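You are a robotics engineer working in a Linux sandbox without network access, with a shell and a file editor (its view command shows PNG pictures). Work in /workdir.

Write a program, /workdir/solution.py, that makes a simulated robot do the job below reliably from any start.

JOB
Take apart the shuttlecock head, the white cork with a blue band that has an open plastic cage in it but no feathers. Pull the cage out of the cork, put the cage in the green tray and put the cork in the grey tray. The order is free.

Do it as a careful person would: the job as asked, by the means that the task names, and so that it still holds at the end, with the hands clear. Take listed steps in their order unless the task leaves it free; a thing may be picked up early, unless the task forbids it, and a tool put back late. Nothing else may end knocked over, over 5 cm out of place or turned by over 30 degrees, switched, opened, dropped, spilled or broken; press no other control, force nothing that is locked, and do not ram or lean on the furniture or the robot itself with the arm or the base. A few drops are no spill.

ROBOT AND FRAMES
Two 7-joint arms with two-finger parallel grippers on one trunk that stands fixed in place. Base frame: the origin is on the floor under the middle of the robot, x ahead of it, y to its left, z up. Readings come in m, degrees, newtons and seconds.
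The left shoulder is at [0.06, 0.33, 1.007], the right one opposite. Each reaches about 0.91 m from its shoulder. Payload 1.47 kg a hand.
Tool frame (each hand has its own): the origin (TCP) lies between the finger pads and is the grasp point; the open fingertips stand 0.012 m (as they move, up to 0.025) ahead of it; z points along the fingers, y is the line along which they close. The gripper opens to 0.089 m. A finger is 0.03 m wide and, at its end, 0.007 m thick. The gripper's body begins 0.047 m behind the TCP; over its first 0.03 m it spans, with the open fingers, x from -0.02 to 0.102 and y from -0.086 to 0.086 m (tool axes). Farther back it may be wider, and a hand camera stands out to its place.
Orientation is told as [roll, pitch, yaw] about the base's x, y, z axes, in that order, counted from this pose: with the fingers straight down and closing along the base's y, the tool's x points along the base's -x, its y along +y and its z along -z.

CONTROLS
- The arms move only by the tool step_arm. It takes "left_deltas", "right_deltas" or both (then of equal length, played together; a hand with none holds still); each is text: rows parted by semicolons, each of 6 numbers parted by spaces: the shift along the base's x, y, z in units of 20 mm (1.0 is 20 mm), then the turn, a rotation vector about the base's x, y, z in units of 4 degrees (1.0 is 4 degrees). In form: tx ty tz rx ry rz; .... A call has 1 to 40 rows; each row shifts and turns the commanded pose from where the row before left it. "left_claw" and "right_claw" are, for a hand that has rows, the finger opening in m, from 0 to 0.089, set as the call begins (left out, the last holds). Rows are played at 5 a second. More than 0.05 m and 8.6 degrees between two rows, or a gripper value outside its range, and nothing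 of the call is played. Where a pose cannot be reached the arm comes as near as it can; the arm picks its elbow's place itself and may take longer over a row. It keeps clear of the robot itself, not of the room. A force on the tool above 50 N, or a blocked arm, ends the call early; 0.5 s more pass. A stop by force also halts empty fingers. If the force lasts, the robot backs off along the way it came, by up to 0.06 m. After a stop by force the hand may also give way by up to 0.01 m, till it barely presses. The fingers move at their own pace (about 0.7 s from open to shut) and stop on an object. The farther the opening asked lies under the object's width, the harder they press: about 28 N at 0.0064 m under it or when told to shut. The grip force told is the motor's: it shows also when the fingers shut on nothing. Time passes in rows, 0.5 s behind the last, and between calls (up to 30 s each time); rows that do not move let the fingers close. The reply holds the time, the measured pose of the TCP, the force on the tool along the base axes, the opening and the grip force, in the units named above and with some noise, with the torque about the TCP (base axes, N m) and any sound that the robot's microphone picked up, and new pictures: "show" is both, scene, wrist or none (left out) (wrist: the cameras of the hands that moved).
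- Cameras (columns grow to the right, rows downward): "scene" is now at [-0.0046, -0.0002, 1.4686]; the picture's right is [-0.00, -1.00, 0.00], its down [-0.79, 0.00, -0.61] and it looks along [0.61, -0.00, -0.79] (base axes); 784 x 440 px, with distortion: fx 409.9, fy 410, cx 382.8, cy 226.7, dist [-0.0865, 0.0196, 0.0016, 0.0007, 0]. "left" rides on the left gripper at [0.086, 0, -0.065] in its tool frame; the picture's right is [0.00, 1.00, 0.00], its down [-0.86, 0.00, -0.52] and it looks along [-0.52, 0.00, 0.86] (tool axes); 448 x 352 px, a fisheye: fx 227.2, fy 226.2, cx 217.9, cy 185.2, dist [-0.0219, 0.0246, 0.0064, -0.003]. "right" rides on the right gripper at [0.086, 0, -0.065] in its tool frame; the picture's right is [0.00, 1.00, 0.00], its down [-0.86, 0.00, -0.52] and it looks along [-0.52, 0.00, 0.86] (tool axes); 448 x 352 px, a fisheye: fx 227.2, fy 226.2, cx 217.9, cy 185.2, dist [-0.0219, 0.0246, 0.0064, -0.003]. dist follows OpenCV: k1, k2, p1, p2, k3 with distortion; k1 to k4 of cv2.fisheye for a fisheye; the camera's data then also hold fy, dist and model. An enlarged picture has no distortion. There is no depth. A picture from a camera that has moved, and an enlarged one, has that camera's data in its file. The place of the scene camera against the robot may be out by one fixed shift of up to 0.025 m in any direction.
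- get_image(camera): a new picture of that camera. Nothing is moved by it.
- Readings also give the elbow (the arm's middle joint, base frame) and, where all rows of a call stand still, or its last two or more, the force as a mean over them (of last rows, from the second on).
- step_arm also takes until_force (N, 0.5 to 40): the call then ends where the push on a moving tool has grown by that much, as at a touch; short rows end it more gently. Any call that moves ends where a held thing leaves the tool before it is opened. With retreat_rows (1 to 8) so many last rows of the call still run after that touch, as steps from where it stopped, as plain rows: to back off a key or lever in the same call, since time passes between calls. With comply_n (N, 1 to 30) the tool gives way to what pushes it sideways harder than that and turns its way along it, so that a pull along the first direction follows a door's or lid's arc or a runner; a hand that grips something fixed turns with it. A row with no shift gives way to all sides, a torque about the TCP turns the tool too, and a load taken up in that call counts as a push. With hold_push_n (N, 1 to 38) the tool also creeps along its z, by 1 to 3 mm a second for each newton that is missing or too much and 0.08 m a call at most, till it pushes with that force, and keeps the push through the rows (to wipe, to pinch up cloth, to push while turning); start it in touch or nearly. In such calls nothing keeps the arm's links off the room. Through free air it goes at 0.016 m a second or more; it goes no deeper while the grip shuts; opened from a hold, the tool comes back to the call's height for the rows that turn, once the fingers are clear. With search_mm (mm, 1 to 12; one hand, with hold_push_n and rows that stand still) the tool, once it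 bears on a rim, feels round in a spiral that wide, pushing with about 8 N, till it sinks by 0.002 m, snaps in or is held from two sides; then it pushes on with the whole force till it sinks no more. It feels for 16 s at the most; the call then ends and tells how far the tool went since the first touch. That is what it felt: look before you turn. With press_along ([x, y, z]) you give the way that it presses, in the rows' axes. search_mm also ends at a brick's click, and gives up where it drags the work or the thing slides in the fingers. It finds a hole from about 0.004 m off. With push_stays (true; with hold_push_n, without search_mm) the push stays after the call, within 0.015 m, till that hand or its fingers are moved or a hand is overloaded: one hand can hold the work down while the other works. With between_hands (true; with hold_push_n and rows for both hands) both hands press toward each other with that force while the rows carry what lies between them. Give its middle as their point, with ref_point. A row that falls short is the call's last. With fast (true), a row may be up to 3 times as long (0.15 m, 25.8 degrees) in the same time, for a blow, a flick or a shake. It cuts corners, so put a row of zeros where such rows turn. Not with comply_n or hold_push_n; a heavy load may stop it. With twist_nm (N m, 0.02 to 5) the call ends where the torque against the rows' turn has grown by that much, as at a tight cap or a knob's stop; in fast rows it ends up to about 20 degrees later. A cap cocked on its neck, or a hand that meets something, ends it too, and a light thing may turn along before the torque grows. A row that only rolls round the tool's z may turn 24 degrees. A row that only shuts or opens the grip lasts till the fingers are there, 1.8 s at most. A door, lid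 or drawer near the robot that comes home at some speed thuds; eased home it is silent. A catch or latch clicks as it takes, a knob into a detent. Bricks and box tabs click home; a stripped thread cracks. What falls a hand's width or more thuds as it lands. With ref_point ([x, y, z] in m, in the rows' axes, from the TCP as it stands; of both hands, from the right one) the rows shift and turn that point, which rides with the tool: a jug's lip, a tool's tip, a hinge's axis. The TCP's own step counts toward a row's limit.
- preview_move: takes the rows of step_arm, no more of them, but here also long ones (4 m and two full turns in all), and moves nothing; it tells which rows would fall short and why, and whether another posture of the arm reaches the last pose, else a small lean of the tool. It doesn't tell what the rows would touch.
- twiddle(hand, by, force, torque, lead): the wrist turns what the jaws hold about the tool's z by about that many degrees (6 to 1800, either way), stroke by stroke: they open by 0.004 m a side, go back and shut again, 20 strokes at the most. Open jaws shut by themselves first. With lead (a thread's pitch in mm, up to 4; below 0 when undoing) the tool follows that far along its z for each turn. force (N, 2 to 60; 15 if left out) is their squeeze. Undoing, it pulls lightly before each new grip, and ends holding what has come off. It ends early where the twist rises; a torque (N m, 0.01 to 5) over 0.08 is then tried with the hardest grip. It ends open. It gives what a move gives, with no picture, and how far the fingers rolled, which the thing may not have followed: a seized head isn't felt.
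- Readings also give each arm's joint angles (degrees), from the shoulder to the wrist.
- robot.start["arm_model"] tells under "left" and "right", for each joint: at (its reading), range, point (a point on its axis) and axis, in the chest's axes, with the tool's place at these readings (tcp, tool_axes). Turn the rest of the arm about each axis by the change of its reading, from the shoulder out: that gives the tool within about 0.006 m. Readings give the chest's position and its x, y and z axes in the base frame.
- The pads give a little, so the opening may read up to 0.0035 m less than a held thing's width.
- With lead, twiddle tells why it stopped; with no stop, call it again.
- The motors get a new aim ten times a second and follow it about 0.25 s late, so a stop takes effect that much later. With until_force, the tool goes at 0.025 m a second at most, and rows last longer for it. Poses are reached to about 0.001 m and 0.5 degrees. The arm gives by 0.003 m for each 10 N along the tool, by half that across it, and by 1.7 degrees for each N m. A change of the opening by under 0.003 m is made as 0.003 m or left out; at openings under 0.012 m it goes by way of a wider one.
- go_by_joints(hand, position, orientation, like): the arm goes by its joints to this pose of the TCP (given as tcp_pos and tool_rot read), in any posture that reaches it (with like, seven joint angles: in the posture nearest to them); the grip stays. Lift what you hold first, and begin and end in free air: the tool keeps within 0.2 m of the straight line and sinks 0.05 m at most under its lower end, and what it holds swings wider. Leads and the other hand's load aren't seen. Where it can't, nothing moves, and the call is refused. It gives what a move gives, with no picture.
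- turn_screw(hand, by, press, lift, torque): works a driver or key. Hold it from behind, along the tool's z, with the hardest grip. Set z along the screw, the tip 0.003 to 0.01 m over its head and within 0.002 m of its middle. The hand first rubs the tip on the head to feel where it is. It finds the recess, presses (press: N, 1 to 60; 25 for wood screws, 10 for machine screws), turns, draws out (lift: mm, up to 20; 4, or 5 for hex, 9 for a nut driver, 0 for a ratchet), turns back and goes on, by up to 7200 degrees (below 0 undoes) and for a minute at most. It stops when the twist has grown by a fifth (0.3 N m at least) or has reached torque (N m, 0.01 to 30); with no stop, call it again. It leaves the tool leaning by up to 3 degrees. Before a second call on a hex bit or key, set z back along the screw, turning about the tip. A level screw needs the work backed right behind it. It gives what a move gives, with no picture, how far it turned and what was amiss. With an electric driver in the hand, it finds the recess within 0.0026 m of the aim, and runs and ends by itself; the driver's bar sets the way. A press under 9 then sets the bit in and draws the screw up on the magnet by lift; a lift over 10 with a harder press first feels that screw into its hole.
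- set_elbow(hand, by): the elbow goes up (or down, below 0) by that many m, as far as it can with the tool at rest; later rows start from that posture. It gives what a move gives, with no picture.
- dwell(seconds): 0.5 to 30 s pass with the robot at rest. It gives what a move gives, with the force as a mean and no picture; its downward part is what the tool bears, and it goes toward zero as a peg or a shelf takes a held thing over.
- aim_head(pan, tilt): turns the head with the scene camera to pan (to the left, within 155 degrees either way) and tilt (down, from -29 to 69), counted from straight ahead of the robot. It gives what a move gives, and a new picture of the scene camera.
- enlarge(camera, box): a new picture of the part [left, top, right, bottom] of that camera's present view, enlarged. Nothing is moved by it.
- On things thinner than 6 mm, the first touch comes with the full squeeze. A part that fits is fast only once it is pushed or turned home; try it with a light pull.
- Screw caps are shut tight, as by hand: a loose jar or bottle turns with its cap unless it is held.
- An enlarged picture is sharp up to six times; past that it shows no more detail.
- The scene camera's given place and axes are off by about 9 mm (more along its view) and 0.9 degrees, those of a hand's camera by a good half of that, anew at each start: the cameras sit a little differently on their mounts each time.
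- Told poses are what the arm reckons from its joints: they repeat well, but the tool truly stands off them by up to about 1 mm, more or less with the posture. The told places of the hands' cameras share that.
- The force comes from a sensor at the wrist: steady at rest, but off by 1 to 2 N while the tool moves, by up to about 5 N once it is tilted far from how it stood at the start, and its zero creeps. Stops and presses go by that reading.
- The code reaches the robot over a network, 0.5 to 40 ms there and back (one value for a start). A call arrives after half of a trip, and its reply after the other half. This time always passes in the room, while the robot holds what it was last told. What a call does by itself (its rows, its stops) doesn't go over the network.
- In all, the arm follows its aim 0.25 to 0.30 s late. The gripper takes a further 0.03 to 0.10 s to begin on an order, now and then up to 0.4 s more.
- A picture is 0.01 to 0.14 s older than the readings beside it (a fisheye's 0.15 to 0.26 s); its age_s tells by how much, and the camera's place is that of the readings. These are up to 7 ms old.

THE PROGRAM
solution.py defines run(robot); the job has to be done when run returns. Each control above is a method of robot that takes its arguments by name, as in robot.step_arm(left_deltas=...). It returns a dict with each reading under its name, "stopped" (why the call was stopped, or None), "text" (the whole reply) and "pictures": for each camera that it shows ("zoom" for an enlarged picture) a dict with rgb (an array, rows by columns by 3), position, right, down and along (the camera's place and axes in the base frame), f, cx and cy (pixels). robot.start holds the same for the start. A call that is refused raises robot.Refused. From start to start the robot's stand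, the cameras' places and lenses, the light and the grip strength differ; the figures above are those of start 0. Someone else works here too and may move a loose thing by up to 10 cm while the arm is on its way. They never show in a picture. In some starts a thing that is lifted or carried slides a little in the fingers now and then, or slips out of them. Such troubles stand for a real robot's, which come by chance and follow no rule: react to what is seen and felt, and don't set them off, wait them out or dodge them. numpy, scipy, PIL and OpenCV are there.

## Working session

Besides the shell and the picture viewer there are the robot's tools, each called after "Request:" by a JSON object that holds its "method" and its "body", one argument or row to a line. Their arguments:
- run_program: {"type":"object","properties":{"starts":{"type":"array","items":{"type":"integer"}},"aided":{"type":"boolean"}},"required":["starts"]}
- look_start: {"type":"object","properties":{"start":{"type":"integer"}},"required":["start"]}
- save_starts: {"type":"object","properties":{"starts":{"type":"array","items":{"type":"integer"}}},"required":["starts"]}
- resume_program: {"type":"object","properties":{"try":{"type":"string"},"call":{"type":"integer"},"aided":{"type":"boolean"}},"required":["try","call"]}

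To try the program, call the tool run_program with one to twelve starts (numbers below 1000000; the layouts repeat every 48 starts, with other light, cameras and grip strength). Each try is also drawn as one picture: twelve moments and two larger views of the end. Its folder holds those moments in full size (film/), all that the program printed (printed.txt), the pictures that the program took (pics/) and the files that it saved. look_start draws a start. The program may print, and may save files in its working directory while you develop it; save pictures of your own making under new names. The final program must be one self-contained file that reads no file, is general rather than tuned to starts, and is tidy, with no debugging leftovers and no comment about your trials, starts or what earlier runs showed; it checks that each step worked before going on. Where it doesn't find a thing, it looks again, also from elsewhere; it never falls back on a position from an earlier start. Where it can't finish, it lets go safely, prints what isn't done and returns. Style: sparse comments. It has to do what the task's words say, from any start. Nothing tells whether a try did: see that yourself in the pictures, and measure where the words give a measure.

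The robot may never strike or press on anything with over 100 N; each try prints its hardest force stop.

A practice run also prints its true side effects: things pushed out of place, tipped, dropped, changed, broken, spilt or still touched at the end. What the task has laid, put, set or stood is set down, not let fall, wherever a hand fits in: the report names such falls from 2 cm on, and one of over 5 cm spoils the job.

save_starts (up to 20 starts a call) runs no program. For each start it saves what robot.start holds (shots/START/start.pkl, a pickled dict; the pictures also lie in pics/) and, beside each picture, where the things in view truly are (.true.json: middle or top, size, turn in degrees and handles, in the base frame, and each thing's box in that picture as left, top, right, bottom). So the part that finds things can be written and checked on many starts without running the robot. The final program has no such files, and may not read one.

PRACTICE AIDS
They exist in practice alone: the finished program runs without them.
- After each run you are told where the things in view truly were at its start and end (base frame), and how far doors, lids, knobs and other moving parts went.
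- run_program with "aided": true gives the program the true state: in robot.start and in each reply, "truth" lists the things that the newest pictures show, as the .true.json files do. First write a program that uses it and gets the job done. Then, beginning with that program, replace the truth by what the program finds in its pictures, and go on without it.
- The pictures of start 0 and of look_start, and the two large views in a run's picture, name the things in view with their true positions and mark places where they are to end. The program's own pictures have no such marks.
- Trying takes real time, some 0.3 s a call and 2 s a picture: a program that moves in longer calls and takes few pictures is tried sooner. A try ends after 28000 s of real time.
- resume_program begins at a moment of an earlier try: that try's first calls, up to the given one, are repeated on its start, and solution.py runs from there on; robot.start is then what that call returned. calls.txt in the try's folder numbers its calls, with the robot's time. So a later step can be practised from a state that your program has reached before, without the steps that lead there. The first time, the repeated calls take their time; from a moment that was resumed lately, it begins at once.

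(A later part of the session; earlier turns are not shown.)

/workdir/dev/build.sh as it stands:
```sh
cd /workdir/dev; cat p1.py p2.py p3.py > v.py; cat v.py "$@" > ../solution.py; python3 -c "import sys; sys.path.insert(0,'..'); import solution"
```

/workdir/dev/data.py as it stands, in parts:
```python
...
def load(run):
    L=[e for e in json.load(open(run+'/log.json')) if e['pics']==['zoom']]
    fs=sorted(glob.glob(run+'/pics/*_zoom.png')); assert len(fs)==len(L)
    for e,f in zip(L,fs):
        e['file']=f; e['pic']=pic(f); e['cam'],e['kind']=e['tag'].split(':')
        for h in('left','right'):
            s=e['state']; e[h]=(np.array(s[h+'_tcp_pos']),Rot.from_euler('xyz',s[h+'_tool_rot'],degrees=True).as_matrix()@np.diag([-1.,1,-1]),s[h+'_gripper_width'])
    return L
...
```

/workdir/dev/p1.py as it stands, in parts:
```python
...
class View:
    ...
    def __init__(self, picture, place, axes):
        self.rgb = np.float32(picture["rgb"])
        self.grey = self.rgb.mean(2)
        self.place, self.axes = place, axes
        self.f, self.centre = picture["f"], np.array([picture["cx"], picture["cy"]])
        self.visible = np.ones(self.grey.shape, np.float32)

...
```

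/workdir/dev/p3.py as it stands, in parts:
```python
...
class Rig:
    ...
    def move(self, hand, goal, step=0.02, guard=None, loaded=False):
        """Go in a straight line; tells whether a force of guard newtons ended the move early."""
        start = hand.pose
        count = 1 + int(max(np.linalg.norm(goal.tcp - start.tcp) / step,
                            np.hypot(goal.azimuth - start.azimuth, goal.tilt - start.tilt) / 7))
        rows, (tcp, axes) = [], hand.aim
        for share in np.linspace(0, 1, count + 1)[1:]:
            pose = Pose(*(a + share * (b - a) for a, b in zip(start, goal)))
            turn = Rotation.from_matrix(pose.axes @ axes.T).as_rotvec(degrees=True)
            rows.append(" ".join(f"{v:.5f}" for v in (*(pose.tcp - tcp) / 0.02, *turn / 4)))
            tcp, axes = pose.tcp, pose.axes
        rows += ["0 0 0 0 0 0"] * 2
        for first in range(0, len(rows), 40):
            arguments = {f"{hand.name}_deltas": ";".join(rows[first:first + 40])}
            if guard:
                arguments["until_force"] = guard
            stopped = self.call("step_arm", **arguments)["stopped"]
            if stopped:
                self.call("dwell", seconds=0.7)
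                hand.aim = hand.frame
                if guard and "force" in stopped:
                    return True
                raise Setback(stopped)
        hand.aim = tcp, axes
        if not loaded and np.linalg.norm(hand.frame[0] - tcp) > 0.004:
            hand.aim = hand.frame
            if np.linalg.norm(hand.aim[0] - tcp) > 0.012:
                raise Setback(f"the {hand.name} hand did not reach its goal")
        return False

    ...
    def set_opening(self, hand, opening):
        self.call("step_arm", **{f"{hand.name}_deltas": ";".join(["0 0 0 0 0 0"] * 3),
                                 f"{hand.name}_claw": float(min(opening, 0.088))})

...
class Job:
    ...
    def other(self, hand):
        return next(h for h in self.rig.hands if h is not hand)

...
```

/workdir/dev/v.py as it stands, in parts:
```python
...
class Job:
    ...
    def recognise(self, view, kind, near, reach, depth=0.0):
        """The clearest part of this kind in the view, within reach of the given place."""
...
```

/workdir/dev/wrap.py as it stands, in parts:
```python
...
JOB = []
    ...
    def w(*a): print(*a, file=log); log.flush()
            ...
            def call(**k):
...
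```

View /workdir/pics/m.png

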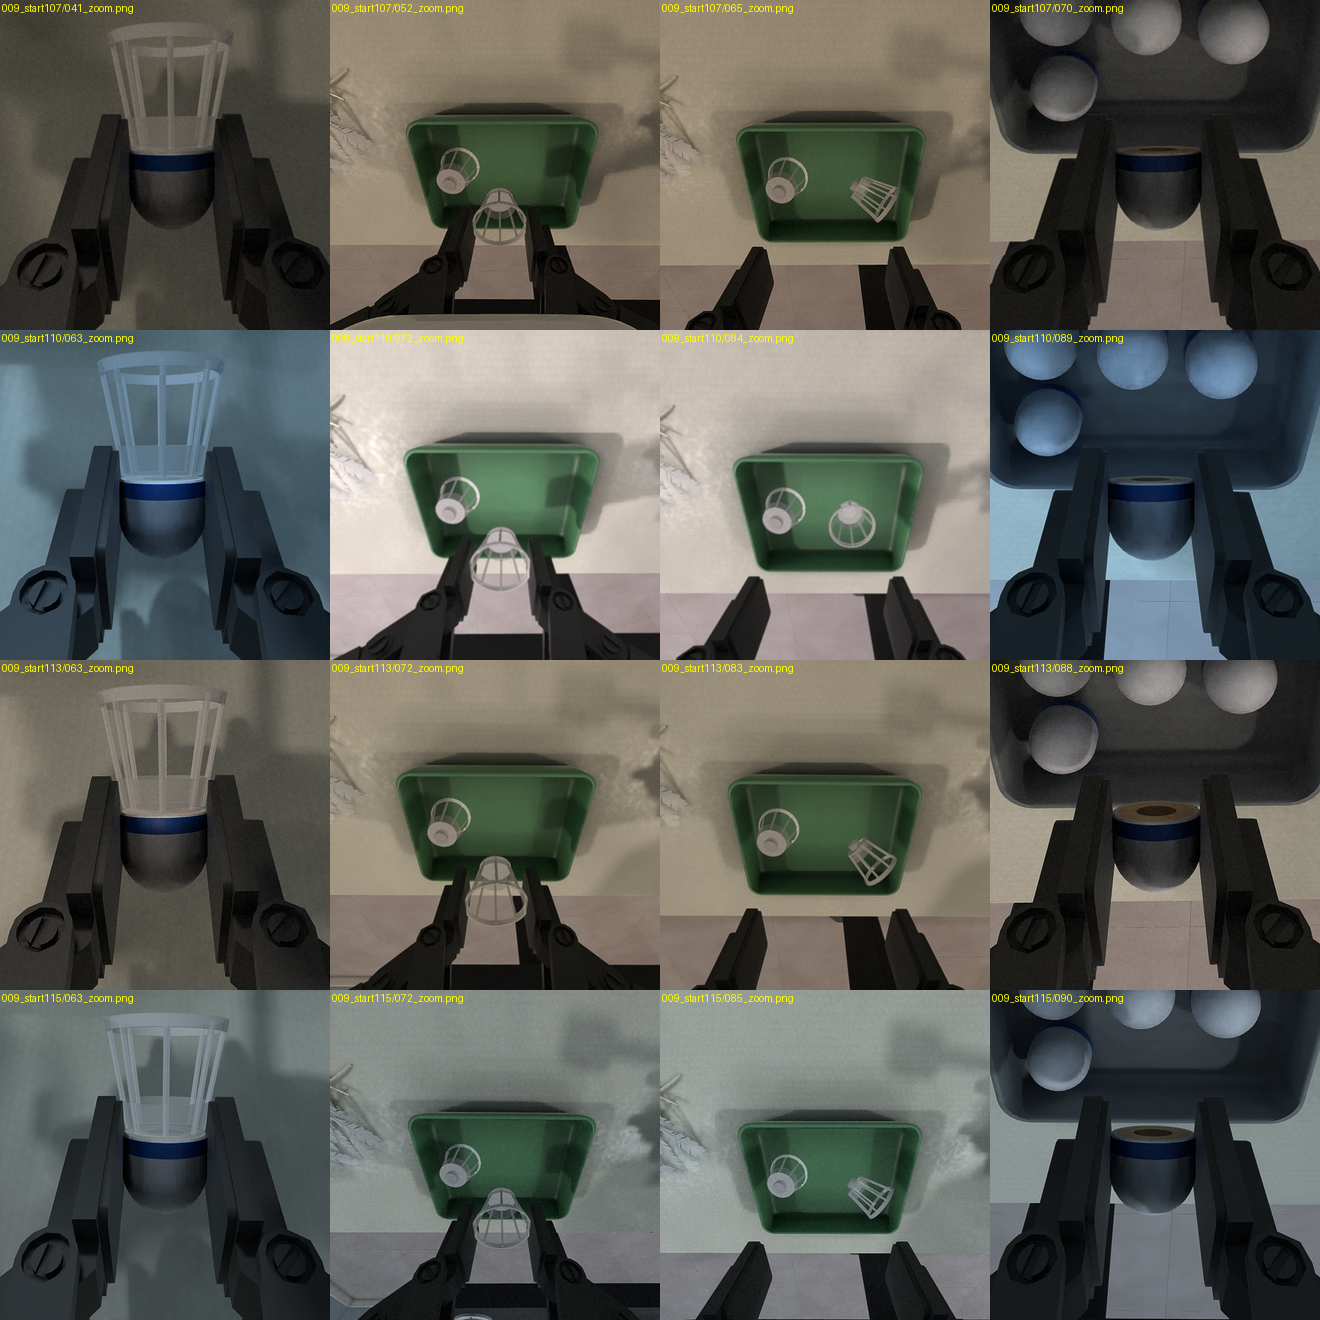

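```bash
cd /workdir/dev && python3 - <<'E'
s=open('p1.py').read()
s=s.replace("""        self.rgb = np.float32(picture["rgb"])
        self.grey = self.rgb.mean(2)
""","""        rgb = np.float32(picture["rgb"])
        self.grey = rgb.mean(2)
        bright = rgb[self.grey >= np.median(self.grey)] + 1.0
        self.rgb = rgb / np.median(bright / bright.mean(1, keepdims=True), axis=0)
""")
open('p1.py','w').write(s)
s=open('p3.py').read()
s=s.replace("""                self.call("dwell", seconds=0.7)
""","""                self.set_opening(hand, 0.0 if hand.load else hand.opening)
""")
open('p3.py','w').write(s)
E
cat > fault.py <<'E'


# ---------------- fault injection: drops ----------------
_F = dict(rng=None, left=4)
def FAULT(robot, name, k, stack, state, w):
    if _F['rng'] is None: _F['rng'] = np.random.default_rng(int(robot.start['pictures']['scene']['rgb'].sum()))
    rng = _F['rng']
    if name != 'step_arm' or not JOB or _F['left'] <= 0: return None
    for hand in JOB[0].rig.hands:
        key = hand.name + '_deltas'
        if key in k and hand.load and hand.name + '_claw' not in k:
            rows = k[key].split(';')
            pulling = k.get('until_force') == 40
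            if 'until_force' in k and not pulling: return None
            kind = hand.load.kind
            if _F.get(kind, 0) >= (2 if kind == 'head' else 1): return None
            if rng.random() > (0.35 if kind == 'head' else 0.55): return None
            cut = 1 if pulling else int(rng.integers(1, max(2, len(rows) - 1)))
            robot.step_arm(**{**k, key: ';'.join(rows[:cut])})
            if pulling and rng.random() < 0.5: hand = JOB[0].other(hand)
            key = hand.name + '_deltas'
            robot.step_arm(**{key: '0 0 0 0 0 0', hand.name + '_claw': hand.opening + 0.006})
            r = dict(robot.step_arm(**{key: '0 0 0 0 0 0', hand.name + '_claw': 0.0}))
            r['stopped'] = 'the held thing left the tool'
            _F['left'] -= 1; _F[kind] = _F.get(kind, 0) + 1
            w('** FAULT drop', kind, hand.name, [s[0] for s in stack], r[hand.name + '_tcp_pos'])
            print('FAULT', kind, hand.name, 'pull' if pulling else stack[-1][0])
            return r
E
sh build.sh wrap.py fault.py; python3 ev3.py
```

```text
left:hover 6 [ 0.42  0.38 -0.38 83.41  1.41  0.61] [-0.13 -0.27 -1.9  82.93  1.36  0.5 ] [ 0.84  1.62  0.57 83.69  1.47  0.72]
right:hover 6 [-0.1   0.37  0.27 83.56  1.5   0.57] [-0.89 -0.31 -0.52 82.37  1.48  0.55] [ 0.77  0.92  1.04 84.18  1.53  0.58]
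left:tray 6 [-0.52 -0.32  0.    0.15  2.   20.33 34.49  0.61] [-0.88 -0.92  0.   -0.35  2.   19.   32.09  0.49] [-0.05  0.54  0.    0.49  2.   21.77 37.33  0.77]
left:trayafter 6 [-0.02 -0.35  0.32 -0.11  2.    9.98 14.88  0.56] [-1.01 -0.98 -0.72 -0.52  2.    9.03 13.43  0.49] [ 0.69  0.56  0.98  0.1   2.   10.69 16.23  0.61]
right:tray 6 [-0.57  0.36  0.   -0.2   4.    1.01  1.35  1.1 ] [-0.85 -0.7   0.   -0.67  4.    0.89  1.06  1.04] [-0.34  1.37  0.    0.21  4.    1.18  1.62  1.18]
right:trayafter 6 [-0.73  0.64 -0.14  0.26  5.    1.27  3.99  1.1 ] [-1.43 -0.41 -2.12 -0.17  5.    0.57  0.89  0.94] [0.51 1.72 1.18 0.78 5.   2.59 6.15 1.44]
```

Request:
{"method": "run_program", "body": {
  "starts": [101,102,103,104,105,110],
  "aided": true
}}

```text
start 101: the program crashed; ended at 188 s after 114 calls; force stops 1, the hardest at 50 N; side effects: none; picture: runs/010_start101/film.png
truly, at the start (base frame, m): head cork middle [0.773, -0.039, 0.763], turned 84.0 degrees; stalk frame middle [0.776, -0.013, 0.766], turned 84.0 degrees; frames tray middle [0.62, 0.13, 0.767], turned -90.0 degrees; corks tray middle [0.64, -0.25, 0.765], turned -90.0 degrees; blue-banded cork middle [0.622, -0.211, 0.765], turned 70.0 degrees; blue-banded cork middle [0.657, -0.213, 0.765], turned -70.0 degrees; blue-banded cork middle [0.653, -0.246, 0.765], turned -55.0 degrees; blue-banded cork middle [0.649, -0.279, 0.765], turned -40.0 degrees; stalk frame middle [0.625, 0.175, 0.774], turned -90.0 degrees; clear tape roll middle [0.777, -0.202, 0.757], turned -90.0 degrees
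truly, at the end (base frame, m): head cork middle [0.67, -0.074, 0.761], turned 94.0 degrees; stalk frame middle [0.664, 0.015, 0.765], turned 46.0 degrees; frames tray middle [0.62, 0.13, 0.767], turned -90.0 degrees; corks tray middle [0.64, -0.25, 0.765], turned -90.0 degrees; feather middle [0.652, 0.391, 0.752], turned 178.0 degrees; feather middle [0.667, 0.492, 0.752], turned -54.0 degrees; feather middle [0.65, 0.375, 0.752], turned 167.0 degrees; feather middle [0.679, 0.383, 0.758], turned 122.0 degrees; feather middle [0.678, 0.373, 0.759], turned 120.0 degrees; feather middle [0.657, 0.35, 0.762], turned 153.0 degrees; feather middle [0.683, 0.376, 0.755], turned 176.0 degrees; feather middle [0.683, 0.36, 0.757], turned 142.0 degrees; feather middle [0.675, 0.354, 0.761], turned 178.0 degrees; feather middle [0.669, 0.332, 0.767], turned 157.0 degrees; feather middle [0.644, 0.346, 0.752], turned -174.0 degrees; feather middle [0.708, 0.391, 0.753], turned 142.0 degrees
FAULT head right travel
Setback: the head slipped out of the fingers
Setback: the head slipped out of the fingers
FAULT head right travel
Setback: the held thing left the tool
FAULT cage left travel
Setback: the cage slipped out of the fingers
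FAULT cork right travel
Setback: the cork slipped out of the fingers
Traceback (most recent call last):
  File "solution.py", line 1302, in run
    try: _run(Proxy())
         ~~~~^^^^^^^^^
  File "solution.py", line 1225, in run
    job.next_step()
    ~~~~~~~~~~~~~^^
  File "solution.py", line 1206, in next_step
    self.retrieve(tray)
    ~~~~~~~~~~~~~^^^^^^
  File "solution.py", line 1259, in g
    try: r = f(*a, **k)
             ~^^^^^^^^^
  File "solution.py", line 1180, in retrieve
    part, view = self.find(tray.takes)
                 ~~~~~~~~~^^^^^^^^^^^^
  File "solution.py", line 1259, in g
    try: r = f(*a, **k)
             ~^^^^^^^^^
  File "solution.py", line 907, in find
    else busy_spots(view, self.table, earlier))
         ~~~~~~~~~~^^^^^^^^^^^^^^^^^^^^^^^^^^^
  File "solution.py", line 388, in busy_spots
    edges &= ndimage.maximum_filter(Edges(earlier, middle, 0.0007).maps.max(0), 3) < 0.5
ValueError: operands could not be broadcast together with shapes (598,1058) (594,1051) (598,1058)

start 102: the program crashed; ended at 188 s after 113 calls; force stops 0; side effects: none; picture: runs/010_start102/film.png
truly, at the start (base frame, m): head cork middle [0.723, 0.011, 0.763], turned 84.0 degrees; stalk frame middle [0.726, 0.037, 0.766], turned 84.0 degrees; frames tray middle [0.57, 0.18, 0.767], turned -90.0 degrees; corks tray middle [0.59, -0.2, 0.765], turned -90.0 degrees; blue-banded cork middle [0.572, -0.161, 0.765], turned 70.0 degrees; blue-banded cork middle [0.599, -0.229, 0.765], turned -40.0 degrees; blue-banded cork middle [0.603, -0.196, 0.765], turned -55.0 degrees; blue-banded cork middle [0.607, -0.163, 0.765], turned -70.0 degrees; stalk frame middle [0.575, 0.225, 0.774], turned -90.0 degrees; clear tape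 roll middle [0.727, -0.152, 0.757], turned -90.0 degrees
truly, at the end (base frame, m): head cork middle [0.619, -0.031, 0.762], turned 88.0 degrees; stalk frame middle [0.614, 0.07, 0.765], turned 30.0 degrees; frames tray middle [0.57, 0.18, 0.767], turned -90.0 degrees; corks tray middle [0.59, -0.2, 0.765], turned -90.0 degrees; feather middle [0.628, 0.423, 0.759], turned 120.0 degrees; feather middle [0.629, 0.433, 0.758], turned 122.0 degrees; feather middle [0.607, 0.4, 0.762], turned 153.0 degrees; feather middle [0.633, 0.426, 0.755], turned 176.0 degrees; feather middle [0.619, 0.382, 0.767], turned 157.0 degrees; feather middle [0.634, 0.393, 0.764], turned -154.0 degrees; feather middle [0.625, 0.404, 0.761], turned 178.0 degrees; feather middle [0.633, 0.41, 0.757], turned 142.0 degrees; feather middle [0.602, 0.441, 0.752], turned 178.0 degrees; feather middle [0.6, 0.425, 0.752], turned 167.0 degrees; feather middle [0.654, 0.429, 0.754], turned 136.0 degrees; feather middle [0.656, 0.374, 0.766], turned 172.0 degrees
FAULT head right travel
Setback: the head slipped out of the fingers
FAULT head left pull
Setback: the held thing left the tool
FAULT cage left travel
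Setback: the cage slipped out of the fingers
FAULT cork right travel
Setback: the cork slipped out of the fingers
Traceback (most recent call last):
  File "solution.py", line 1302, in run
    try: _run(Proxy())
         ~~~~^^^^^^^^^
  File "solution.py", line 1225, in run
    job.next_step()
    ~~~~~~~~~~~~~^^
  File "solution.py", line 1206, in next_step
    self.retrieve(tray)
    ~~~~~~~~~~~~~^^^^^^
  File "solution.py", line 1259, in g
    try: r = f(*a, **k)
             ~^^^^^^^^^
  File "solution.py", line 1180, in retrieve
    part, view = self.find(tray.takes)
                 ~~~~~~~~~^^^^^^^^^^^^
  File "solution.py", line 1259, in g
    try: r = f(*a, **k)
             ~^^^^^^^^^
  File "solution.py", line 907, in find
    else busy_spots(view, self.table, earlier))
         ~~~~~~~~~~^^^^^^^^^^^^^^^^^^^^^^^^^^^
  File "solution.py", line 388, in busy_spots
    edges &= ndimage.maximum_filter(Edges(earlier, middle, 0.0007).maps.max(0), 3) < 0.5
ValueError: operands could not be broadcast together with shapes (600,1061) (594,1050) (600,1061)

start 103: the program ran to its end; ended at 682 s after 381 calls; force stops 0; side effects: none; picture: runs/010_start103/film.png
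truly, at the start (base frame, m): head cork middle [0.823, 0.011, 0.763], turned 84.0 degrees; stalk frame middle [0.826, 0.037, 0.766], turned 84.0 degrees; frames tray middle [0.67, 0.18, 0.767], turned -90.0 degrees; corks tray middle [0.69, -0.2, 0.765], turned -90.0 degrees; stalk frame middle [0.675, 0.225, 0.774], turned -90.0 degrees; feather middle [0.717, 0.33, 0.761], turned -140.0 degrees; feather middle [0.71, 0.333, 0.752], turned -170.0 degrees; feather middle [0.691, 0.375, 0.761], turned -122.0 degrees; feather middle [0.719, 0.364, 0.768], turned 175.0 degrees; feather middle [0.694, 0.396, 0.752], turned -174.0 degrees; feather middle [0.719, 0.382, 0.767], turned 157.0 degrees; blue-banded cork middle [0.672, -0.161, 0.765], turned 70.0 degrees; feather middle [0.707, 0.4, 0.762], turned 153.0 degrees
truly, at the end (base frame, m): head cork middle [0.72, -0.02, 0.763], turned -94.0 degrees; stalk frame middle [0.72, 0.006, 0.767], turned -94.0 degrees; frames tray middle [0.67, 0.18, 0.767], turned -90.0 degrees; corks tray middle [0.689, -0.203, 0.765], turned -91.0 degrees; feather middle [0.702, 0.441, 0.752], turned 178.0 degrees; feather middle [0.7, 0.425, 0.752], turned 167.0 degrees; feather middle [0.707, 0.4, 0.762], turned 153.0 degrees; feather middle [0.694, 0.396, 0.752], turned -174.0 degrees; feather middle [0.719, 0.382, 0.767], turned 157.0 degrees; feather middle [0.691, 0.375, 0.761], turned -122.0 degrees; feather middle [0.725, 0.404, 0.761], turned 178.0 degrees; feather middle [0.697, 0.376, 0.753], turned -168.0 degrees; feather middle [0.719, 0.364, 0.768], turned 175.0 degrees; feather middle [0.733, 0.426, 0.755], turned 176.0 degrees; feather middle [0.712, 0.35, 0.752], turned -172.0 degrees; feather middle [0.727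, 0.349, 0.76], turned 165.0 degrees
FAULT head left travel
Setback: the head slipped out of the fingers
FAULT head left travel
Setback: the head slipped out of the fingers
Setback: the left hand did not reach its goal
Setback: the left hand did not reach its goal
Setback: the left hand did not reach its goal
Setback: the left hand did not reach its goal
Setback: the left hand did not reach its goal
Setback: the left hand did not reach its goal
Setback: the left hand did not reach its goal
Setback: the left hand did not reach its goal
Setback: the left hand did not reach its goal
Setback: the left hand did not reach its goal
Setback: the left hand did not reach its goal
Setback: the left hand did not reach its goal
Not done: the cage is still in the cork; the cork is not in the grey tray; the cage is not in the green tray

start 104: the program ran to its end; ended at 164 s after 105 calls; force stops 0; side effects: tray frames was pushed out of place; head is still touched; head/frame is still touched; frame is still touched; picture: runs/010_start104/film.png
truly, at the start (base frame, m): head cork middle [0.773, 0.011, 0.763], turned 84.0 degrees; stalk frame middle [0.776, 0.037, 0.766], turned 84.0 degrees; frames tray middle [0.62, 0.18, 0.767], turned -90.0 degrees; corks tray middle [0.64, -0.2, 0.765], turned -90.0 degrees; stalk frame middle [0.625, 0.225, 0.774], turned -90.0 degrees; blue-banded cork middle [0.622, -0.161, 0.765], turned 70.0 degrees; blue-banded cork middle [0.657, -0.163, 0.765], turned -70.0 degrees; blue-banded cork middle [0.653, -0.196, 0.765], turned -55.0 degrees; blue-banded cork middle [0.649, -0.229, 0.765], turned -40.0 degrees; feather middle [0.666, 0.33, 0.761], turned -140.0 degrees; feather middle [0.659, 0.333,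 0.752], turned -170.0 degrees; feather middle [0.676, 0.331, 0.762], turned -145.0 degrees; feather middle [0.64, 0.375, 0.761], turned -122.0 degrees; feather middle [0.662, 0.35, 0.752], turned -172.0 degrees; feather middle [0.669, 0.364, 0.768], turned 175.0 degrees; feather middle [0.647, 0.377, 0.753], turned -168.0 degrees
truly, at the end (base frame, m): head cork middle [0.656, -0.03, 0.804], turned 65.0 degrees; stalk frame middle [0.669, -0.008, 0.808], turned 65.0 degrees; frames tray middle [0.644, 0.012, 0.767], turned -98.0 degrees; corks tray middle [0.64, -0.2, 0.765], turned -90.0 degrees; stalk frame middle [0.65, -0.041, 0.774], turned -106.0 degrees; blue-banded cork middle [0.657, -0.163, 0.765], turned -70.0 degrees; blue-banded cork middle [0.622, -0.161, 0.765], turned 70.0 degrees; clear tape roll middle [0.777, -0.151, 0.757], turned -90.0 degrees; blue-banded cork middle [0.653, -0.196, 0.765], turned -55.0 degrees; black-banded cork middle [0.854, -0.049, 0.762], turned -31.0 degrees; cork band middle [0.861, -0.054, 0.764], turned -31.0 degrees; bare cork middle [0.844, -0.104, 0.763], turned -90.0 degrees; blue-banded cork middle [0.649, -0.229, 0.765], turned -40.0 degrees; feather middle [0.819, -0.32, 0.752], turned -98.0 degrees; feather middle [0.835, -0.317, 0.753], turned -85.0 degrees; feather middle [0.666, 0.33, 0.761], turned -140.0 degrees
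FAULT head left travel
Setback: the head slipped out of the fingers
FAULT head left travel
Setback: the head slipped out of the fingers
Setback: the left hand did not reach its goal
Setback: something is in the way between the trays
Setback: something is in the way between the trays
Setback: something is in the way between the trays
Setback: something is in the way between the trays
Setback: something is in the way between the trays
Setback: something is in the way between the trays
Setback: something is in the way between the trays
Setback: something is in the way between the trays
Setback: something is in the way between the trays
Setback: something is in the way between the trays
Setback: something is in the way between the trays
Setback: something is in the way between the trays
Setback: something is in the way between the trays
Not done: the cage is still in the cork; the cork is not in the grey tray; the cage is not in the green tray

start 105: the program ran to its end; ended at 174 s after 113 calls; force stops 0; side effects: feather was pushed out of place; tray frames was pushed out of place; feather was pushed out of place; head is still touched; head/frame is still touched; picture: runs/010_start105/film.png
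truly, at the start (base frame, m): head cork middle [0.773, 0.061, 0.763], turned 84.0 degrees; stalk frame middle [0.776, 0.087, 0.766], turned 84.0 degrees; frames tray middle [0.62, 0.23, 0.767], turned -90.0 degrees; corks tray middle [0.64, -0.15, 0.765], turned -90.0 degrees; blue-banded cork middle [0.622, -0.111, 0.765], turned 70.0 degrees; blue-banded cork middle [0.649, -0.179, 0.765], turned -40.0 degrees; blue-banded cork middle [0.653, -0.146, 0.765], turned -55.0 degrees; blue-banded cork middle [0.657, -0.113, 0.765], turned -70.0 degrees; stalk frame middle [0.625, 0.275, 0.774], turned -90.0 degrees; feather middle [0.667, 0.38, 0.761], turned -140.0 degrees; feather middle [0.66, 0.383, 0.752], turned -170.0 degrees; feather middle [0.641, 0.425, 0.761], turned -122.0 degrees; feather middle [0.662, 0.4, 0.752], turned -172.0 degrees; feather middle [0.669, 0.414, 0.768], turned 175.0 degrees
truly, at the end (base frame, m): 
FAULT head left travel
Setback: the head slipped out of the fingers
FAULT head left travel
Setback: the head slipped out of the fingers
Setback: something is in the way between the trays
Setback: something is in the way between the trays
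Setback: something is in the way between the trays
Setback: something is in the way between the trays
Setback: something is in the way between the trays
Setback: something is in the way between the trays
Setback: something is in the way between the trays
Setback: something is in the way between the trays
Setback: something is in the way between the trays
Setback: something is in the way between the trays
Setback: something is in the way between the trays
Setback: something is in the way between the trays
Setback: something is in the way between the trays
Setback: something is in the way between the trays
Not done: the cage is still in the cork; the cork is not in the grey tray; the cage is not in the green tray

start 110: the program ran to its end; ended at 195 s after 116 calls; force stops 0; side effects: head/frame is still touched; picture: runs/010_start110/film.png
truly, at the start (base frame, m): head cork middle [0.773, 0.061, 0.763], turned 84.0 degrees; stalk frame middle [0.776, 0.087, 0.766], turned 84.0 degrees; frames tray middle [0.62, 0.23, 0.767], turned -90.0 degrees; corks tray middle [0.64, -0.15, 0.765], turned -90.0 degrees; blue-banded cork middle [0.622, -0.111, 0.765], turned 70.0 degrees; stalk frame middle [0.625, 0.275, 0.774], turned -90.0 degrees; blue-banded cork middle [0.653, -0.146, 0.765], turned -55.0 degrees; blue-banded cork middle [0.649, -0.179, 0.765], turned -40.0 degrees; blue-banded cork middle [0.657, -0.113, 0.765], turned -70.0 degrees; feather middle [0.667, 0.38, 0.761], turned -140.0 degrees; feather middle [0.66, 0.383, 0.752], turned -170.0 degrees; feather middle [0.677, 0.381, 0.762], turned -145.0 degrees; feather middle [0.641, 0.425, 0.761], turned -122.0 degrees; feather middle [0.662, 0.4, 0.752], turned -172.0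 degrees; feather middle [0.669, 0.414, 0.768], turned 175.0 degrees; feather middle [0.647, 0.426, 0.753], turned -168.0 degrees
truly, at the end (base frame, m): head cork middle [0.662, 0.035, 0.763], turned 98.0 degrees; stalk frame middle [0.67, 0.06, 0.767], turned 98.0 degrees; frames tray middle [0.62, 0.23, 0.767], turned -90.0 degrees; corks tray middle [0.64, -0.15, 0.765], turned -90.0 degrees; blue-banded cork middle [0.657, -0.113, 0.765], turned -70.0 degrees; blue-banded cork middle [0.622, -0.111, 0.765], turned 70.0 degrees; black-banded cork middle [0.854, 0.001, 0.762], turned -31.0 degrees; clear tape roll middle [0.777, -0.102, 0.757], turned -90.0 degrees; cork band middle [0.861, -0.004, 0.764], turned -31.0 degrees; stalk frame middle [0.625, 0.275, 0.774], turned -90.0 degrees; bare cork middle [0.844, -0.055, 0.763], turned -90.0 degrees; blue-banded cork middle [0.653, -0.146, 0.765], turned -55.0 degrees; blue-banded cork middle [0.649, -0.179, 0.765], turned -40.0 degrees; feather middle [0.667, 0.38, 0.761], turned -140.0 degrees; feather middle [0.677, 0.381, 0.762], turned -145.0 degrees; feather middle [0.66, 0.383, 0.752], turned -170.0 degrees
FAULT head right travel
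Setback: the head slipped out of the fingers
FAULT head left travel
Setback: the held thing left the tool
Setback: something is in the way between the trays
Setback: something is in the way between the trays
Setback: something is in the way between the trays
Setback: something is in the way between the trays
Setback: something is in the way between the trays
Setback: something is in the way between the trays
Setback: something is in the way between the trays
Setback: something is in the way between the trays
Setback: something is in the way between the trays
Setback: something is in the way between the trays
Setback: something is in the way between the trays
Setback: something is in the way between the trays
Setback: something is in the way between the trays
Not done: the cage is still in the cork; the cork is not in the grey tray; the cage is not in the green tray
```

```bash
cd /workdir && cat > dev/lg.sh <<'E'
# lg.sh run from-pattern count
grep -v "fit_band\|^< spot\|^< fit_part\|note_table\|^ \[\|KEYS\|^< recognise.*None" runs/$1/log.txt | awk -v p="$2" 'f||$0~p{f=1;print}' | head -$3 | sed "s/'camera': //; s/, 'box': [^}]*//; s/head cork/ck/; s/stalk frame/cg/; s/, / /g; s/step_arm/s/" | cut -c1-200
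E
sh dev/lg.sh 010_start104 FAULT 85
```

```text
** FAULT drop head left ['take_head' 'fetch' 'lay_down' 'travel'] [0.774 0.0284 0.8134]
  #28 s 49.8 ('l' [0.774 0.0284 0.8134] [-0.1 40.0 173.2] [-0.3 0.0 0.1] 0.0 [50 60 -33 80 35 12 2])
! SETBACK in travel the head slipped out of the fingers
! SETBACK in lay_down the head slipped out of the fingers
! SETBACK in fetch the head slipped out of the fingers
! SETBACK in take_head the head slipped out of the fingers
> take_head .
> find . head
  #29 pic12 {'scene'} [('ck' [0.774 0.014 0.763] 82) ('cg' [0.777 0.04 0.767] 82) ('stalk frame' [0.625 0.225 0.774] 180)]
  #30 s 51.7 ('l' [0.7735 0.0282 0.8394] [-0.1 40.0 173.2] [0.1 -0.1 -0.1] 0.0 [51 57 -34 80 34 14 2])
  #31 s 55.8 ('l' [0.5993 0.4494 0.9577] [0.3 39.9 170.2] [0.2 0.0 0.0] 0.0 [-5 0 -8 131 54 18 -70])
  #32 s 57.4 ('l' [0.5993 0.4493 0.9575] [0.3 39.9 170.2] [0.3 0.1 0.1] 0.0547 [-5 0 -8 131 54 18 -70])
  #33 pic13 {'scene'} [('ck' [0.774 0.014 0.763] 82) ('cg' [0.777 0.04 0.767] 82)]
  #34 pic14 {'scene'} [('ck' [0.774 0.014 0.763] 82) ('cg' [0.777 0.04 0.767] 82)]
  #35 pic15 {'scene'} [('ck' [0.774 0.014 0.763] 82) ('cg' [0.777 0.04 0.767] 82)]
< recognise . . head [0.77   0.0203 0.7687] 0.0400 => (head [0.7729 0.0134 0.7636] [0.0917 0.9834 0.1564])
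< find . head => ((head [0.7729 0.0134 0.7636] [0.0917 0.9834 0.1564]) .)
> fetch . (head [0.7729 0.0134 0.7636] [0.0917 0.9834 0.1564]) arr(994 3) .
< best_grasp . (head [0.7729 0.0134 0.7636] [0.0917 0.9834 0.1564]) arr(994 3) . => (left (-90 0.0160 0.0580 0) 40)
> pick . (head [0.7729 0.0134 0.7636] [0.0917 0.9834 0.1564]) left (-90 0.0160 0.0580 0) 40
  #36 s 63.1 ('l' [0.7715 0.028 0.8294] [-0.1 39.9 174.6] [0.1 0.0 0.4] 0.0547 [52 59 -36 80 36 14 3])
  #37 s 64.5 ('l' [0.7715 0.0281 0.8294] [-0.1 39.9 174.6] [0.1 0.2 0.4] 0.0796 [52 59 -36 80 36 14 3])
  #38 pic16 {'left'} [('ck' [0.774 0.014 0.763] 82) ('cg' [0.777 0.04 0.767] 82) ('stalk frame' [0.625 0.225 0.774] 180)]
< recognise . . head [0.7733 0.0179 0.7643] 0.0400 0.0060 => (head [0.7737 0.0158 0.7641] [0.1474 0.9766 0.1564])
  #39 s 66.3 ('l' [0.7735 0.0311 0.8249] [-0.1 39.9 171.6] [-0.1 0.0 0.0] 0.0796 [49 57 -32 80 36 12 -2])
  #40 s 67.5 ('l' [0.7746 0.0321 0.8247] [-0.1 39.9 171.1] [0.1 0.2 0.0] 0.0796 [48 57 -31 80 36 12 -3])
  #41 s 70.3 ('l' [0.7739 0.0319 0.7917] [-0.1 39.9 171.1] [0.0 0.2 0.1] 0.0796 [47 61 -29 79 37 9 -4])
  #42 s 73.1 ('l' [0.7742 0.0319 0.7796] [-0.1 39.9 171.1] [0.1 0.0 0.3] 0.0796 [46 62 -28 79 37 8 -4])
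  #43 s 79.1 ('l' [0.7742 0.0319 0.7799] [0.0 40.0 171.2] [0.0 0.4 3.0] 0.0572 [46 62 -28 79 37 8 -4])
> lay_down . left -30
** FAULT drop head left ['take_head' 'fetch' 'lay_down' 'travel'] [0.7758 0.0266 0.8082]
  #44 s 82.2 ('l' [0.7758 0.0266 0.8082] [1.2 41.0 171.8] [-3.7 -1.4 13.7] 0.0213 [47 59 -28 80 37 8 -4])
! SETBACK in travel the head slipped out of the fingers
! SETBACK in lay_down the head slipped out of the fingers
! SETBACK in fetch the head slipped out of the fingers
! SETBACK in take_head the head slipped out of the fingers
> take_head .
> find . head
  #45 pic17 {'scene'} [('ck' [0.789 0.004 0.761] 53) ('cg' [0.789 0.024 0.777] 52) ('stalk frame' [0.625 0.225 0.774] 180)]
  #46 s 84.1 ('l' [0.7742 0.0313 0.8251] [-1.1 40.2 170.4] [-0.4 0.0 2.3] 0.0065 [49 57 -31 81 35 11 -2])
! SETBACK in travel the left hand did not reach its goal
! SETBACK in find the left hand did not reach its goal
! SETBACK in take_head the left hand did not reach its goal
> take_head .
> find . head
  #47 s 85.5 ('l' [0.7741 0.0323 0.8386] [0.3 40.0 171.4] [0.1 -0.1 0.0] 0.0065 [48 56 -31 81 35 12 -3])
  #48 s 89.6 ('l' [0.5996 0.4509 0.9569] [0.3 39.8 170.5] [0.0 0.1 0.2] 0.0065 [-8 0 -5 131 54 18 -70])
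  #49 s 91.2 ('l' [0.5996 0.4508 0.9568] [0.2 39.8 170.5] [0.3 -0.1 0.3] 0.0543 [-8 0 -5 131 54 18 -70])
  >> heard: thud
  #50 pic18 {'scene'} [('ck' [0.599 0.459 0.763] 82) ('cg' [0.588 0.483 0.767] 82)]
  #51 pic19 {'scene'} [('ck' [0.599 0.459 0.763] 82) ('cg' [0.588 0.483 0.767] 82)]
  #52 pic20 {'scene'} [('ck' [0.599 0.459 0.763] 82) ('cg' [0.588 0.483 0.767] 82)]
  #53 pic21 {'scene'} [('ck' [0.599 0.459 0.763] 82) ('cg' [0.588 0.483 0.767] 82)]
< recognise . . head [0.5946 0.4614 0.7688] 0.0400 => (head [0.6001 0.4561 0.7638] [-0.3824  0.9107  0.1564])
< find . head => ((head [0.6001 0.4561 0.7638] [-0.3824  0.9107  0.1564]) .)
> fetch . (head [0.6001 0.4561 0.7638] [-0.3824  0.9107  0.1564]) arr(11 3) .
< best_grasp . (head [0.6001 0.4561 0.7638] [-0.3824  0.9107  0.1564]) arr(11 3) . => (left (-90 0.0160 0.0580 0) 40)
> pick . (head [0.6001 0.4561 0.7638] [-0.3824  0.9107  0.1564]) left (-90 0.0160 0.0580 0) 40
  #54 s 95.5 ('l' [0.5922 0.4706 0.8292] [0.2 40.0 -157.0] [0.0 0.2 0.3] 0.0543 [24 26 -31 118 139 -2 -116])
  #55 s 97.1 ('l' [0.5922 0.4708 0.8292] [0.2 40.0 -157.0] [0.0 0.2 0.2] 0.0796 [24 26 -31 118 139 -2 -116])
  #56 pic22 {'left'} [('ck' [0.599 0.459 0.763] 82) ('cg' [0.588 0.483 0.767] 82)]
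< recognise . . head [0.5984 0.4603 0.7645] 0.0400 0.0060 => (head [0.5978 0.4615 0.7643] [-0.3903  0.9073  0.1564])
  #57 s 98.9 ('l' [0.5897 0.4763 0.825] [0.2 40.0 -156.5] [0.2 0.1 0.2] 0.0796 [24 26 -32 119 139 -1 -116])
  #58 s 100.1 ('l' [0.5898 0.4751 0.8236] [0.2 40.0 -156.5] [0.0 0.3 0.2] 0.0796 [25 27 -33 119 139 -1 -116])
  #59 s 102.8 ('l' [0.5895 0.4751 0.7904] [0.2 40.0 -156.5] [0.1 0.2 0.4] 0.0796 [27 32 -36 119 146 4 -119])
  #60 s 105.6 ('l' [0.5894 0.4754 0.7788] [0.2 40.0 -156.5] [-0.1 0.2 0.4] 0.0796 [28 34 -36 118 147 6 -119])
  #61 s 111.6 ('l' [0.5894 0.4754 0.7788] [0.2 40.0 -156.5] [-0.1 0.0 0.2] 0.0572 [28 34 -36 118 147 6 -119])
> lay_down . left -30
  #62 s 113.8 ('l' [0.5898 0.4756 0.8198] [0.2 40.0 -156.5] [-0.2 0.3 0.2] 0.0572 [25 27 -33 119 140 0 -117])
  #63 s 121.4 ('l' [0.6622 -0.0134 0.8205] [0.1 39.9 150.3] [0.0 0.9 3.0] 0.0572 [17 50 28 77 123 -24 -135])
  #64 s 122.4 ('l' [0.6618 -0.0139 0.8206] [0.0 39.8 150.2] [-0.2 0.5 1.6] 0.0572 [17 50 29 76 122 -25 -134])
  >> stopped in row 3 (left hand): the force on the tool changed by as much as was asked; the commanded pose now lies on the row's line as far along as the tool got
  #65 s 123.6 ('l' [0.6621 -0.0136 0.8205] [-0.1 39.8 150.2] [0.0 -0.1 0.7] 0.0572 [17 50 28 76 122 -25 -134])
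< lower . left ([ 0.6628 -0.0132  0.7791] -30 40.0000) => 0.0414
! SETBACK in lay_down something is in the way between the trays
! SETBACK in fetch something is in the way between the trays
! SETBACK in take_head something is in the way between the trays
> withdraw . right
> lay_down . left -29.7360
  #66 s 124.8 ('l' [0.6621 -0.0136 0.8205] [-0.1 39.8 150.2] [0.0 0.1 0.5] 0.0572 [17 50 28 76 122 -25 -134])
  #67 s 125.8 ('l' [0.6621 -0.0131 0.8202] [0.1 40.0 150.3] [-0.1 0.1 0.8] 0.0572 [17 50 28 77 122 -24 -134])
  >> stopped in row 2 (left hand): the force on the tool changed by as much as was asked; the commanded pose now lies on the row's line as far along as the tool got
  #68 s 127.0 ('l' [0.6622 -0.0132 0.8202] [0.1 40.0 150.3] [0.0 0.1 0.4] 0.0572 [17 50 28 77 122 -24 -134])
< lower . left ([ 0.6628 -0.0133  0.7791] -29.7360 39.8000) => 0.0411
! SETBACK in lay_down something is in the way between the trays
```

```bash
cd /workdir && for s in 105 110; do echo == $s; sh dev/lg.sh 010_start$s FAULT 200 | grep -v "SETBACK\|scene" | awk '/FAULT/{n++} n>=2' | head -32; done; python3 - <<'E'
import pickle
d=pickle.load(open('/workdir/shots/0/start.pkl','rb')); print(d['arm_model']['left']['range'])
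E
```

```text
== 105
** FAULT drop head left ['take_head' 'fetch' 'lay_down' 'travel'] [0.608 0.3449 0.8181]
  #47 s 86.2 ('l' [0.608 0.3449 0.8181] [-0.1 40.0 -119.0] [1.0 0.0 1.2] 0.0 [64 40 -59 124 -13 22 89])
> take_head .
> find . head
  #49 s 87.8 ('l' [0.6081 0.3448 0.8368] [-0.1 40.0 -119.1] [1.1 0.1 0.9] 0.0 [66 38 -61 124 -14 24 88])
  #50 s 91.2 ('l' [0.6006 0.4503 0.9569] [0.0 39.9 170.1] [1.2 0.0 1.0] 0.0 [-22 0 9 131 54 18 -70])
  #51 s 93.1 ('l' [0.6006 0.4504 0.957] [0.0 40.0 170.2] [1.3 0.0 1.0] 0.0547 [-22 0 9 131 54 18 -70])
< recognise . . head [0.6086 0.3221 0.7675] 0.0400 => (head [0.6096 0.3237 0.7624] [-0.9684  0.1942  0.1564])
< find . head => ((head [0.6096 0.3237 0.7624] [-0.9684  0.1942  0.1564]) .)
> fetch . (head [0.6096 0.3237 0.7624] [-0.9684  0.1942  0.1564]) arr(4471 3) .
< best_grasp . (head [0.6096 0.3237 0.7624] [-0.9684  0.1942  0.1564]) arr(4471 3) . => (left (-90 0.0160 0.0580 0) 15)
> pick . (head [0.6096 0.3237 0.7624] [-0.9684  0.1942  0.1564]) left (-90 0.0160 0.0580 0) 15
  #55 s 98.6 ('l' [0.5947 0.3266 0.8266] [-0.2 14.8 -101.2] [1.0 -0.3 0.3] 0.0547 [3 22 2 114 -22 45 100])
  #56 s 99.9 ('l' [0.5947 0.3267 0.8266] [-0.2 14.8 -101.2] [0.9 0.0 0.3] 0.0796 [3 22 2 114 -22 45 100])
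  #57 pic22 {'left'} [('ck' [0.61 0.329 0.763] 81) ('cg' [0.585 0.334 0.767] 81) ('stalk frame' [0.625 0.275 0.774] 180)]
< recognise . . head [0.6051 0.3246 0.7632] 0.0400 0.0060 => (head [0.6092 0.3277 0.7628] [-0.9683  0.195   0.1564])
  #58 s 101.7 ('l' [0.5941 0.3309 0.822] [-0.2 14.8 -101.2] [0.8 -0.2 0.3] 0.0796 [3 22 2 114 -22 44 99])
  #59 s 104.5 ('l' [0.5943 0.3311 0.7888] [-0.2 14.8 -101.2] [0.2 -0.1 0.0] 0.0796 [4 26 1 114 -24 40 101])
  #60 s 107.2 ('l' [0.5943 0.3308 0.7766] [-0.2 14.8 -101.2] [0.9 -0.1 -0.1] 0.0796 [4 28 0 114 -24 39 102])
  #61 s 113.1 ('l' [0.5947 0.3306 0.7775] [-0.3 14.8 -101.2] [0.7 -0.4 0.3] 0.0592 [4 28 0 114 -24 39 102])
> lay_down . left -30
  #62 s 115.3 ('l' [0.5943 0.331 0.8196] [-0.2 14.8 -101.2] [0.8 -0.5 0.0] 0.0592 [4 23 1 114 -22 44 99])
  #63 s 120.4 ('l' [0.6662 0.0347 0.82] [-0.1 14.6 150.2] [0.5 0.9 3.1] 0.0592 [2 44 30 89 -30 39 13])
  #64 s 121.5 ('l' [0.6659 0.0343 0.8198] [-0.1 14.6 150.1] [0.6 0.1 1.0] 0.0592 [2 44 30 89 -30 39 13])
  >> stopped in row 3 (left hand): the force on the tool changed by as much as was asked; the commanded pose now lies on the row's line as far along as the tool got
  #65 s 122.7 ('l' [0.6663 0.0346 0.8197] [-0.1 14.7 150.1] [0.7 0.0 0.3] 0.0592 [2 44 30 89 -30 39 13])
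< lower . left ([0.6645 0.0338 0.7781] -30 15.0000) => 0.0416
> withdraw . right
> lay_down . left -29.8746
  #66 s 123.8 ('l' [0.6644 0.0348 0.82] [-0.1 14.7 150.2] [0.8 0.2 0.6] 0.0592 [2 44 30 90 -30 39 14])
  #67 s 124.8 ('l' [0.6639 0.0332 0.8199] [-0.1 14.6 150.1] [0.8 0.2 0.8] 0.0592 [2 44 30 90 -30 39 14])
  >> stopped in row 2 (left hand): the force on the tool changed by as much as was asked; the commanded pose now lies on the row's line as far along as the tool got
== 110
** FAULT drop head left ['take_head' 'fetch' 'lay_down' 'travel'] [0.6837 0.0835 0.8022]
  #59 s 114.5 ('l' [0.6837 0.0835 0.8022] [0.0 40.3 72.3] [0.2 -0.3 1.5] 0.0259 [-16 67 47 66 -3 63 -97])
  #60 s 115.7 ('l' [0.6837 0.0835 0.8022] [0.0 40.3 72.3] [0.5 -0.6 1.9] 0.0259 [-16 67 47 66 -3 63 -97])
> withdraw . right
> lay_down . left -107.7000
  #61 s 117.2 ('l' [0.6831 0.0839 0.8213] [0.0 40.3 72.3] [0.3 0.2 -0.1] 0.0259 [-17 65 48 66 -2 65 -96])
  #62 s 118.6 ('l' [0.6721 0.0671 0.8221] [0.0 40.3 72.3] [0.1 0.1 0.0] 0.0259 [-17 63 48 70 -2 62 -95])
  #63 s 120.7 ('l' [0.6729 0.067 0.8021] [0.1 40.3 72.3] [0.1 0.0 0.5] 0.0259 [-16 65 47 70 -2 60 -96])
  >> stopped in row 8 (left hand): the force on the tool changed by as much as was asked; the commanded pose now lies on the row's line as far along as the tool got
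  #64 s 121.9 ('l' [0.673 0.0671 0.8021] [0.1 40.3 72.4] [0.1 -0.1 -0.1] 0.0259 [-16 65 47 70 -2 60 -96])
< lower . left ([0.673  0.0669 0.7814] -107.7000 40.3000) => 0.0207
> withdraw . right
> lay_down . left -107.6647
  #65 s 123.5 ('l' [0.6727 0.0675 0.8223] [0.1 40.3 72.4] [0.3 0.2 0.1] 0.0259 [-17 63 48 70 -2 62 -95])
  #66 s 124.6 ('l' [0.6727 0.0675 0.8223] [0.0 40.3 72.3] [0.2 -0.1 -0.1] 0.0259 [-17 63 48 70 -2 62 -95])
  #67 s 126.8 ('l' [0.673 0.0671 0.8021] [0.1 40.3 72.3] [0.5 -0.3 0.5] 0.0259 [-16 65 47 70 -2 60 -96])
  >> stopped in row 8 (left hand): the force on the tool changed by as much as was asked; the commanded pose now lies on the row's line as far along as the tool got
  #68 s 127.9 ('l' [0.673 0.0671 0.8021] [0.1 40.3 72.4] [0.4 -0.2 0.2] 0.0259 [-16 65 47 70 -2 60 -96])
< lower . left ([0.673  0.0669 0.7814] -107.6647 40.3000) => 0.0207
> withdraw . right
> lay_down . left -107.6647
  #69 s 129.5 ('l' [0.6727 0.0674 0.8219] [0.0 40.3 72.3] [0.6 0.3 0.2] 0.0259 [-17 63 48 70 -2 62 -95])
  #70 s 130.7 ('l' [0.6727 0.0674 0.8219] [0.0 40.3 72.3] [0.5 0.0 -0.1] 0.0259 [-17 63 48 70 -2 62 -95])
  #71 s 132.8 ('l' [0.673 0.0663 0.802] [0.1 40.3 72.3] [0.6 0.1 0.2] 0.0259 [-16 65 47 70 -2 61 -96])
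  >> stopped in row 8 (left hand): the force on the tool changed by as much as was asked; the commanded pose now lies on the row's line as far along as the tool got
  #72 s 134.0 ('l' [0.673 0.0671 0.802] [0.0 40.2 72.3] [0.2 -0.2 0.0] 0.0259 [-16 65 47 70 -2 60 -96])
< lower . left ([0.673  0.0669 0.7814] -107.6647 40.3000) => 0.0206
> withdraw . right
> lay_down . left -107.7000
  #73 s 135.6 ('l' [0.6729 0.0667 0.8223] [0.0 40.3 72.3] [0.4 0.1 -0.4] 0.0259 [-17 63 48 70 -1 62 -95])
  #74 s 136.8 ('l' [0.6729 0.0667 0.8223] [0.0 40.3 72.3] [0.7 0.4 -0.1] 0.0259 [-17 63 48 70 -1 62 -95])
  #75 s 138.8 ('l' [0.6724 0.066 0.8019] [0.0 40.3 72.3] [0.5 -0.1 0.4] 0.0259 [-16 65 47 70 -2 60 -96])
[[-175.0, 175.0], [-116.0, 118.0], [-175.0, 175.0], [-3.0, 181.0], [-175.0, 175.0], [-95.0, 178.0], [-175.0, 175.0]]
```

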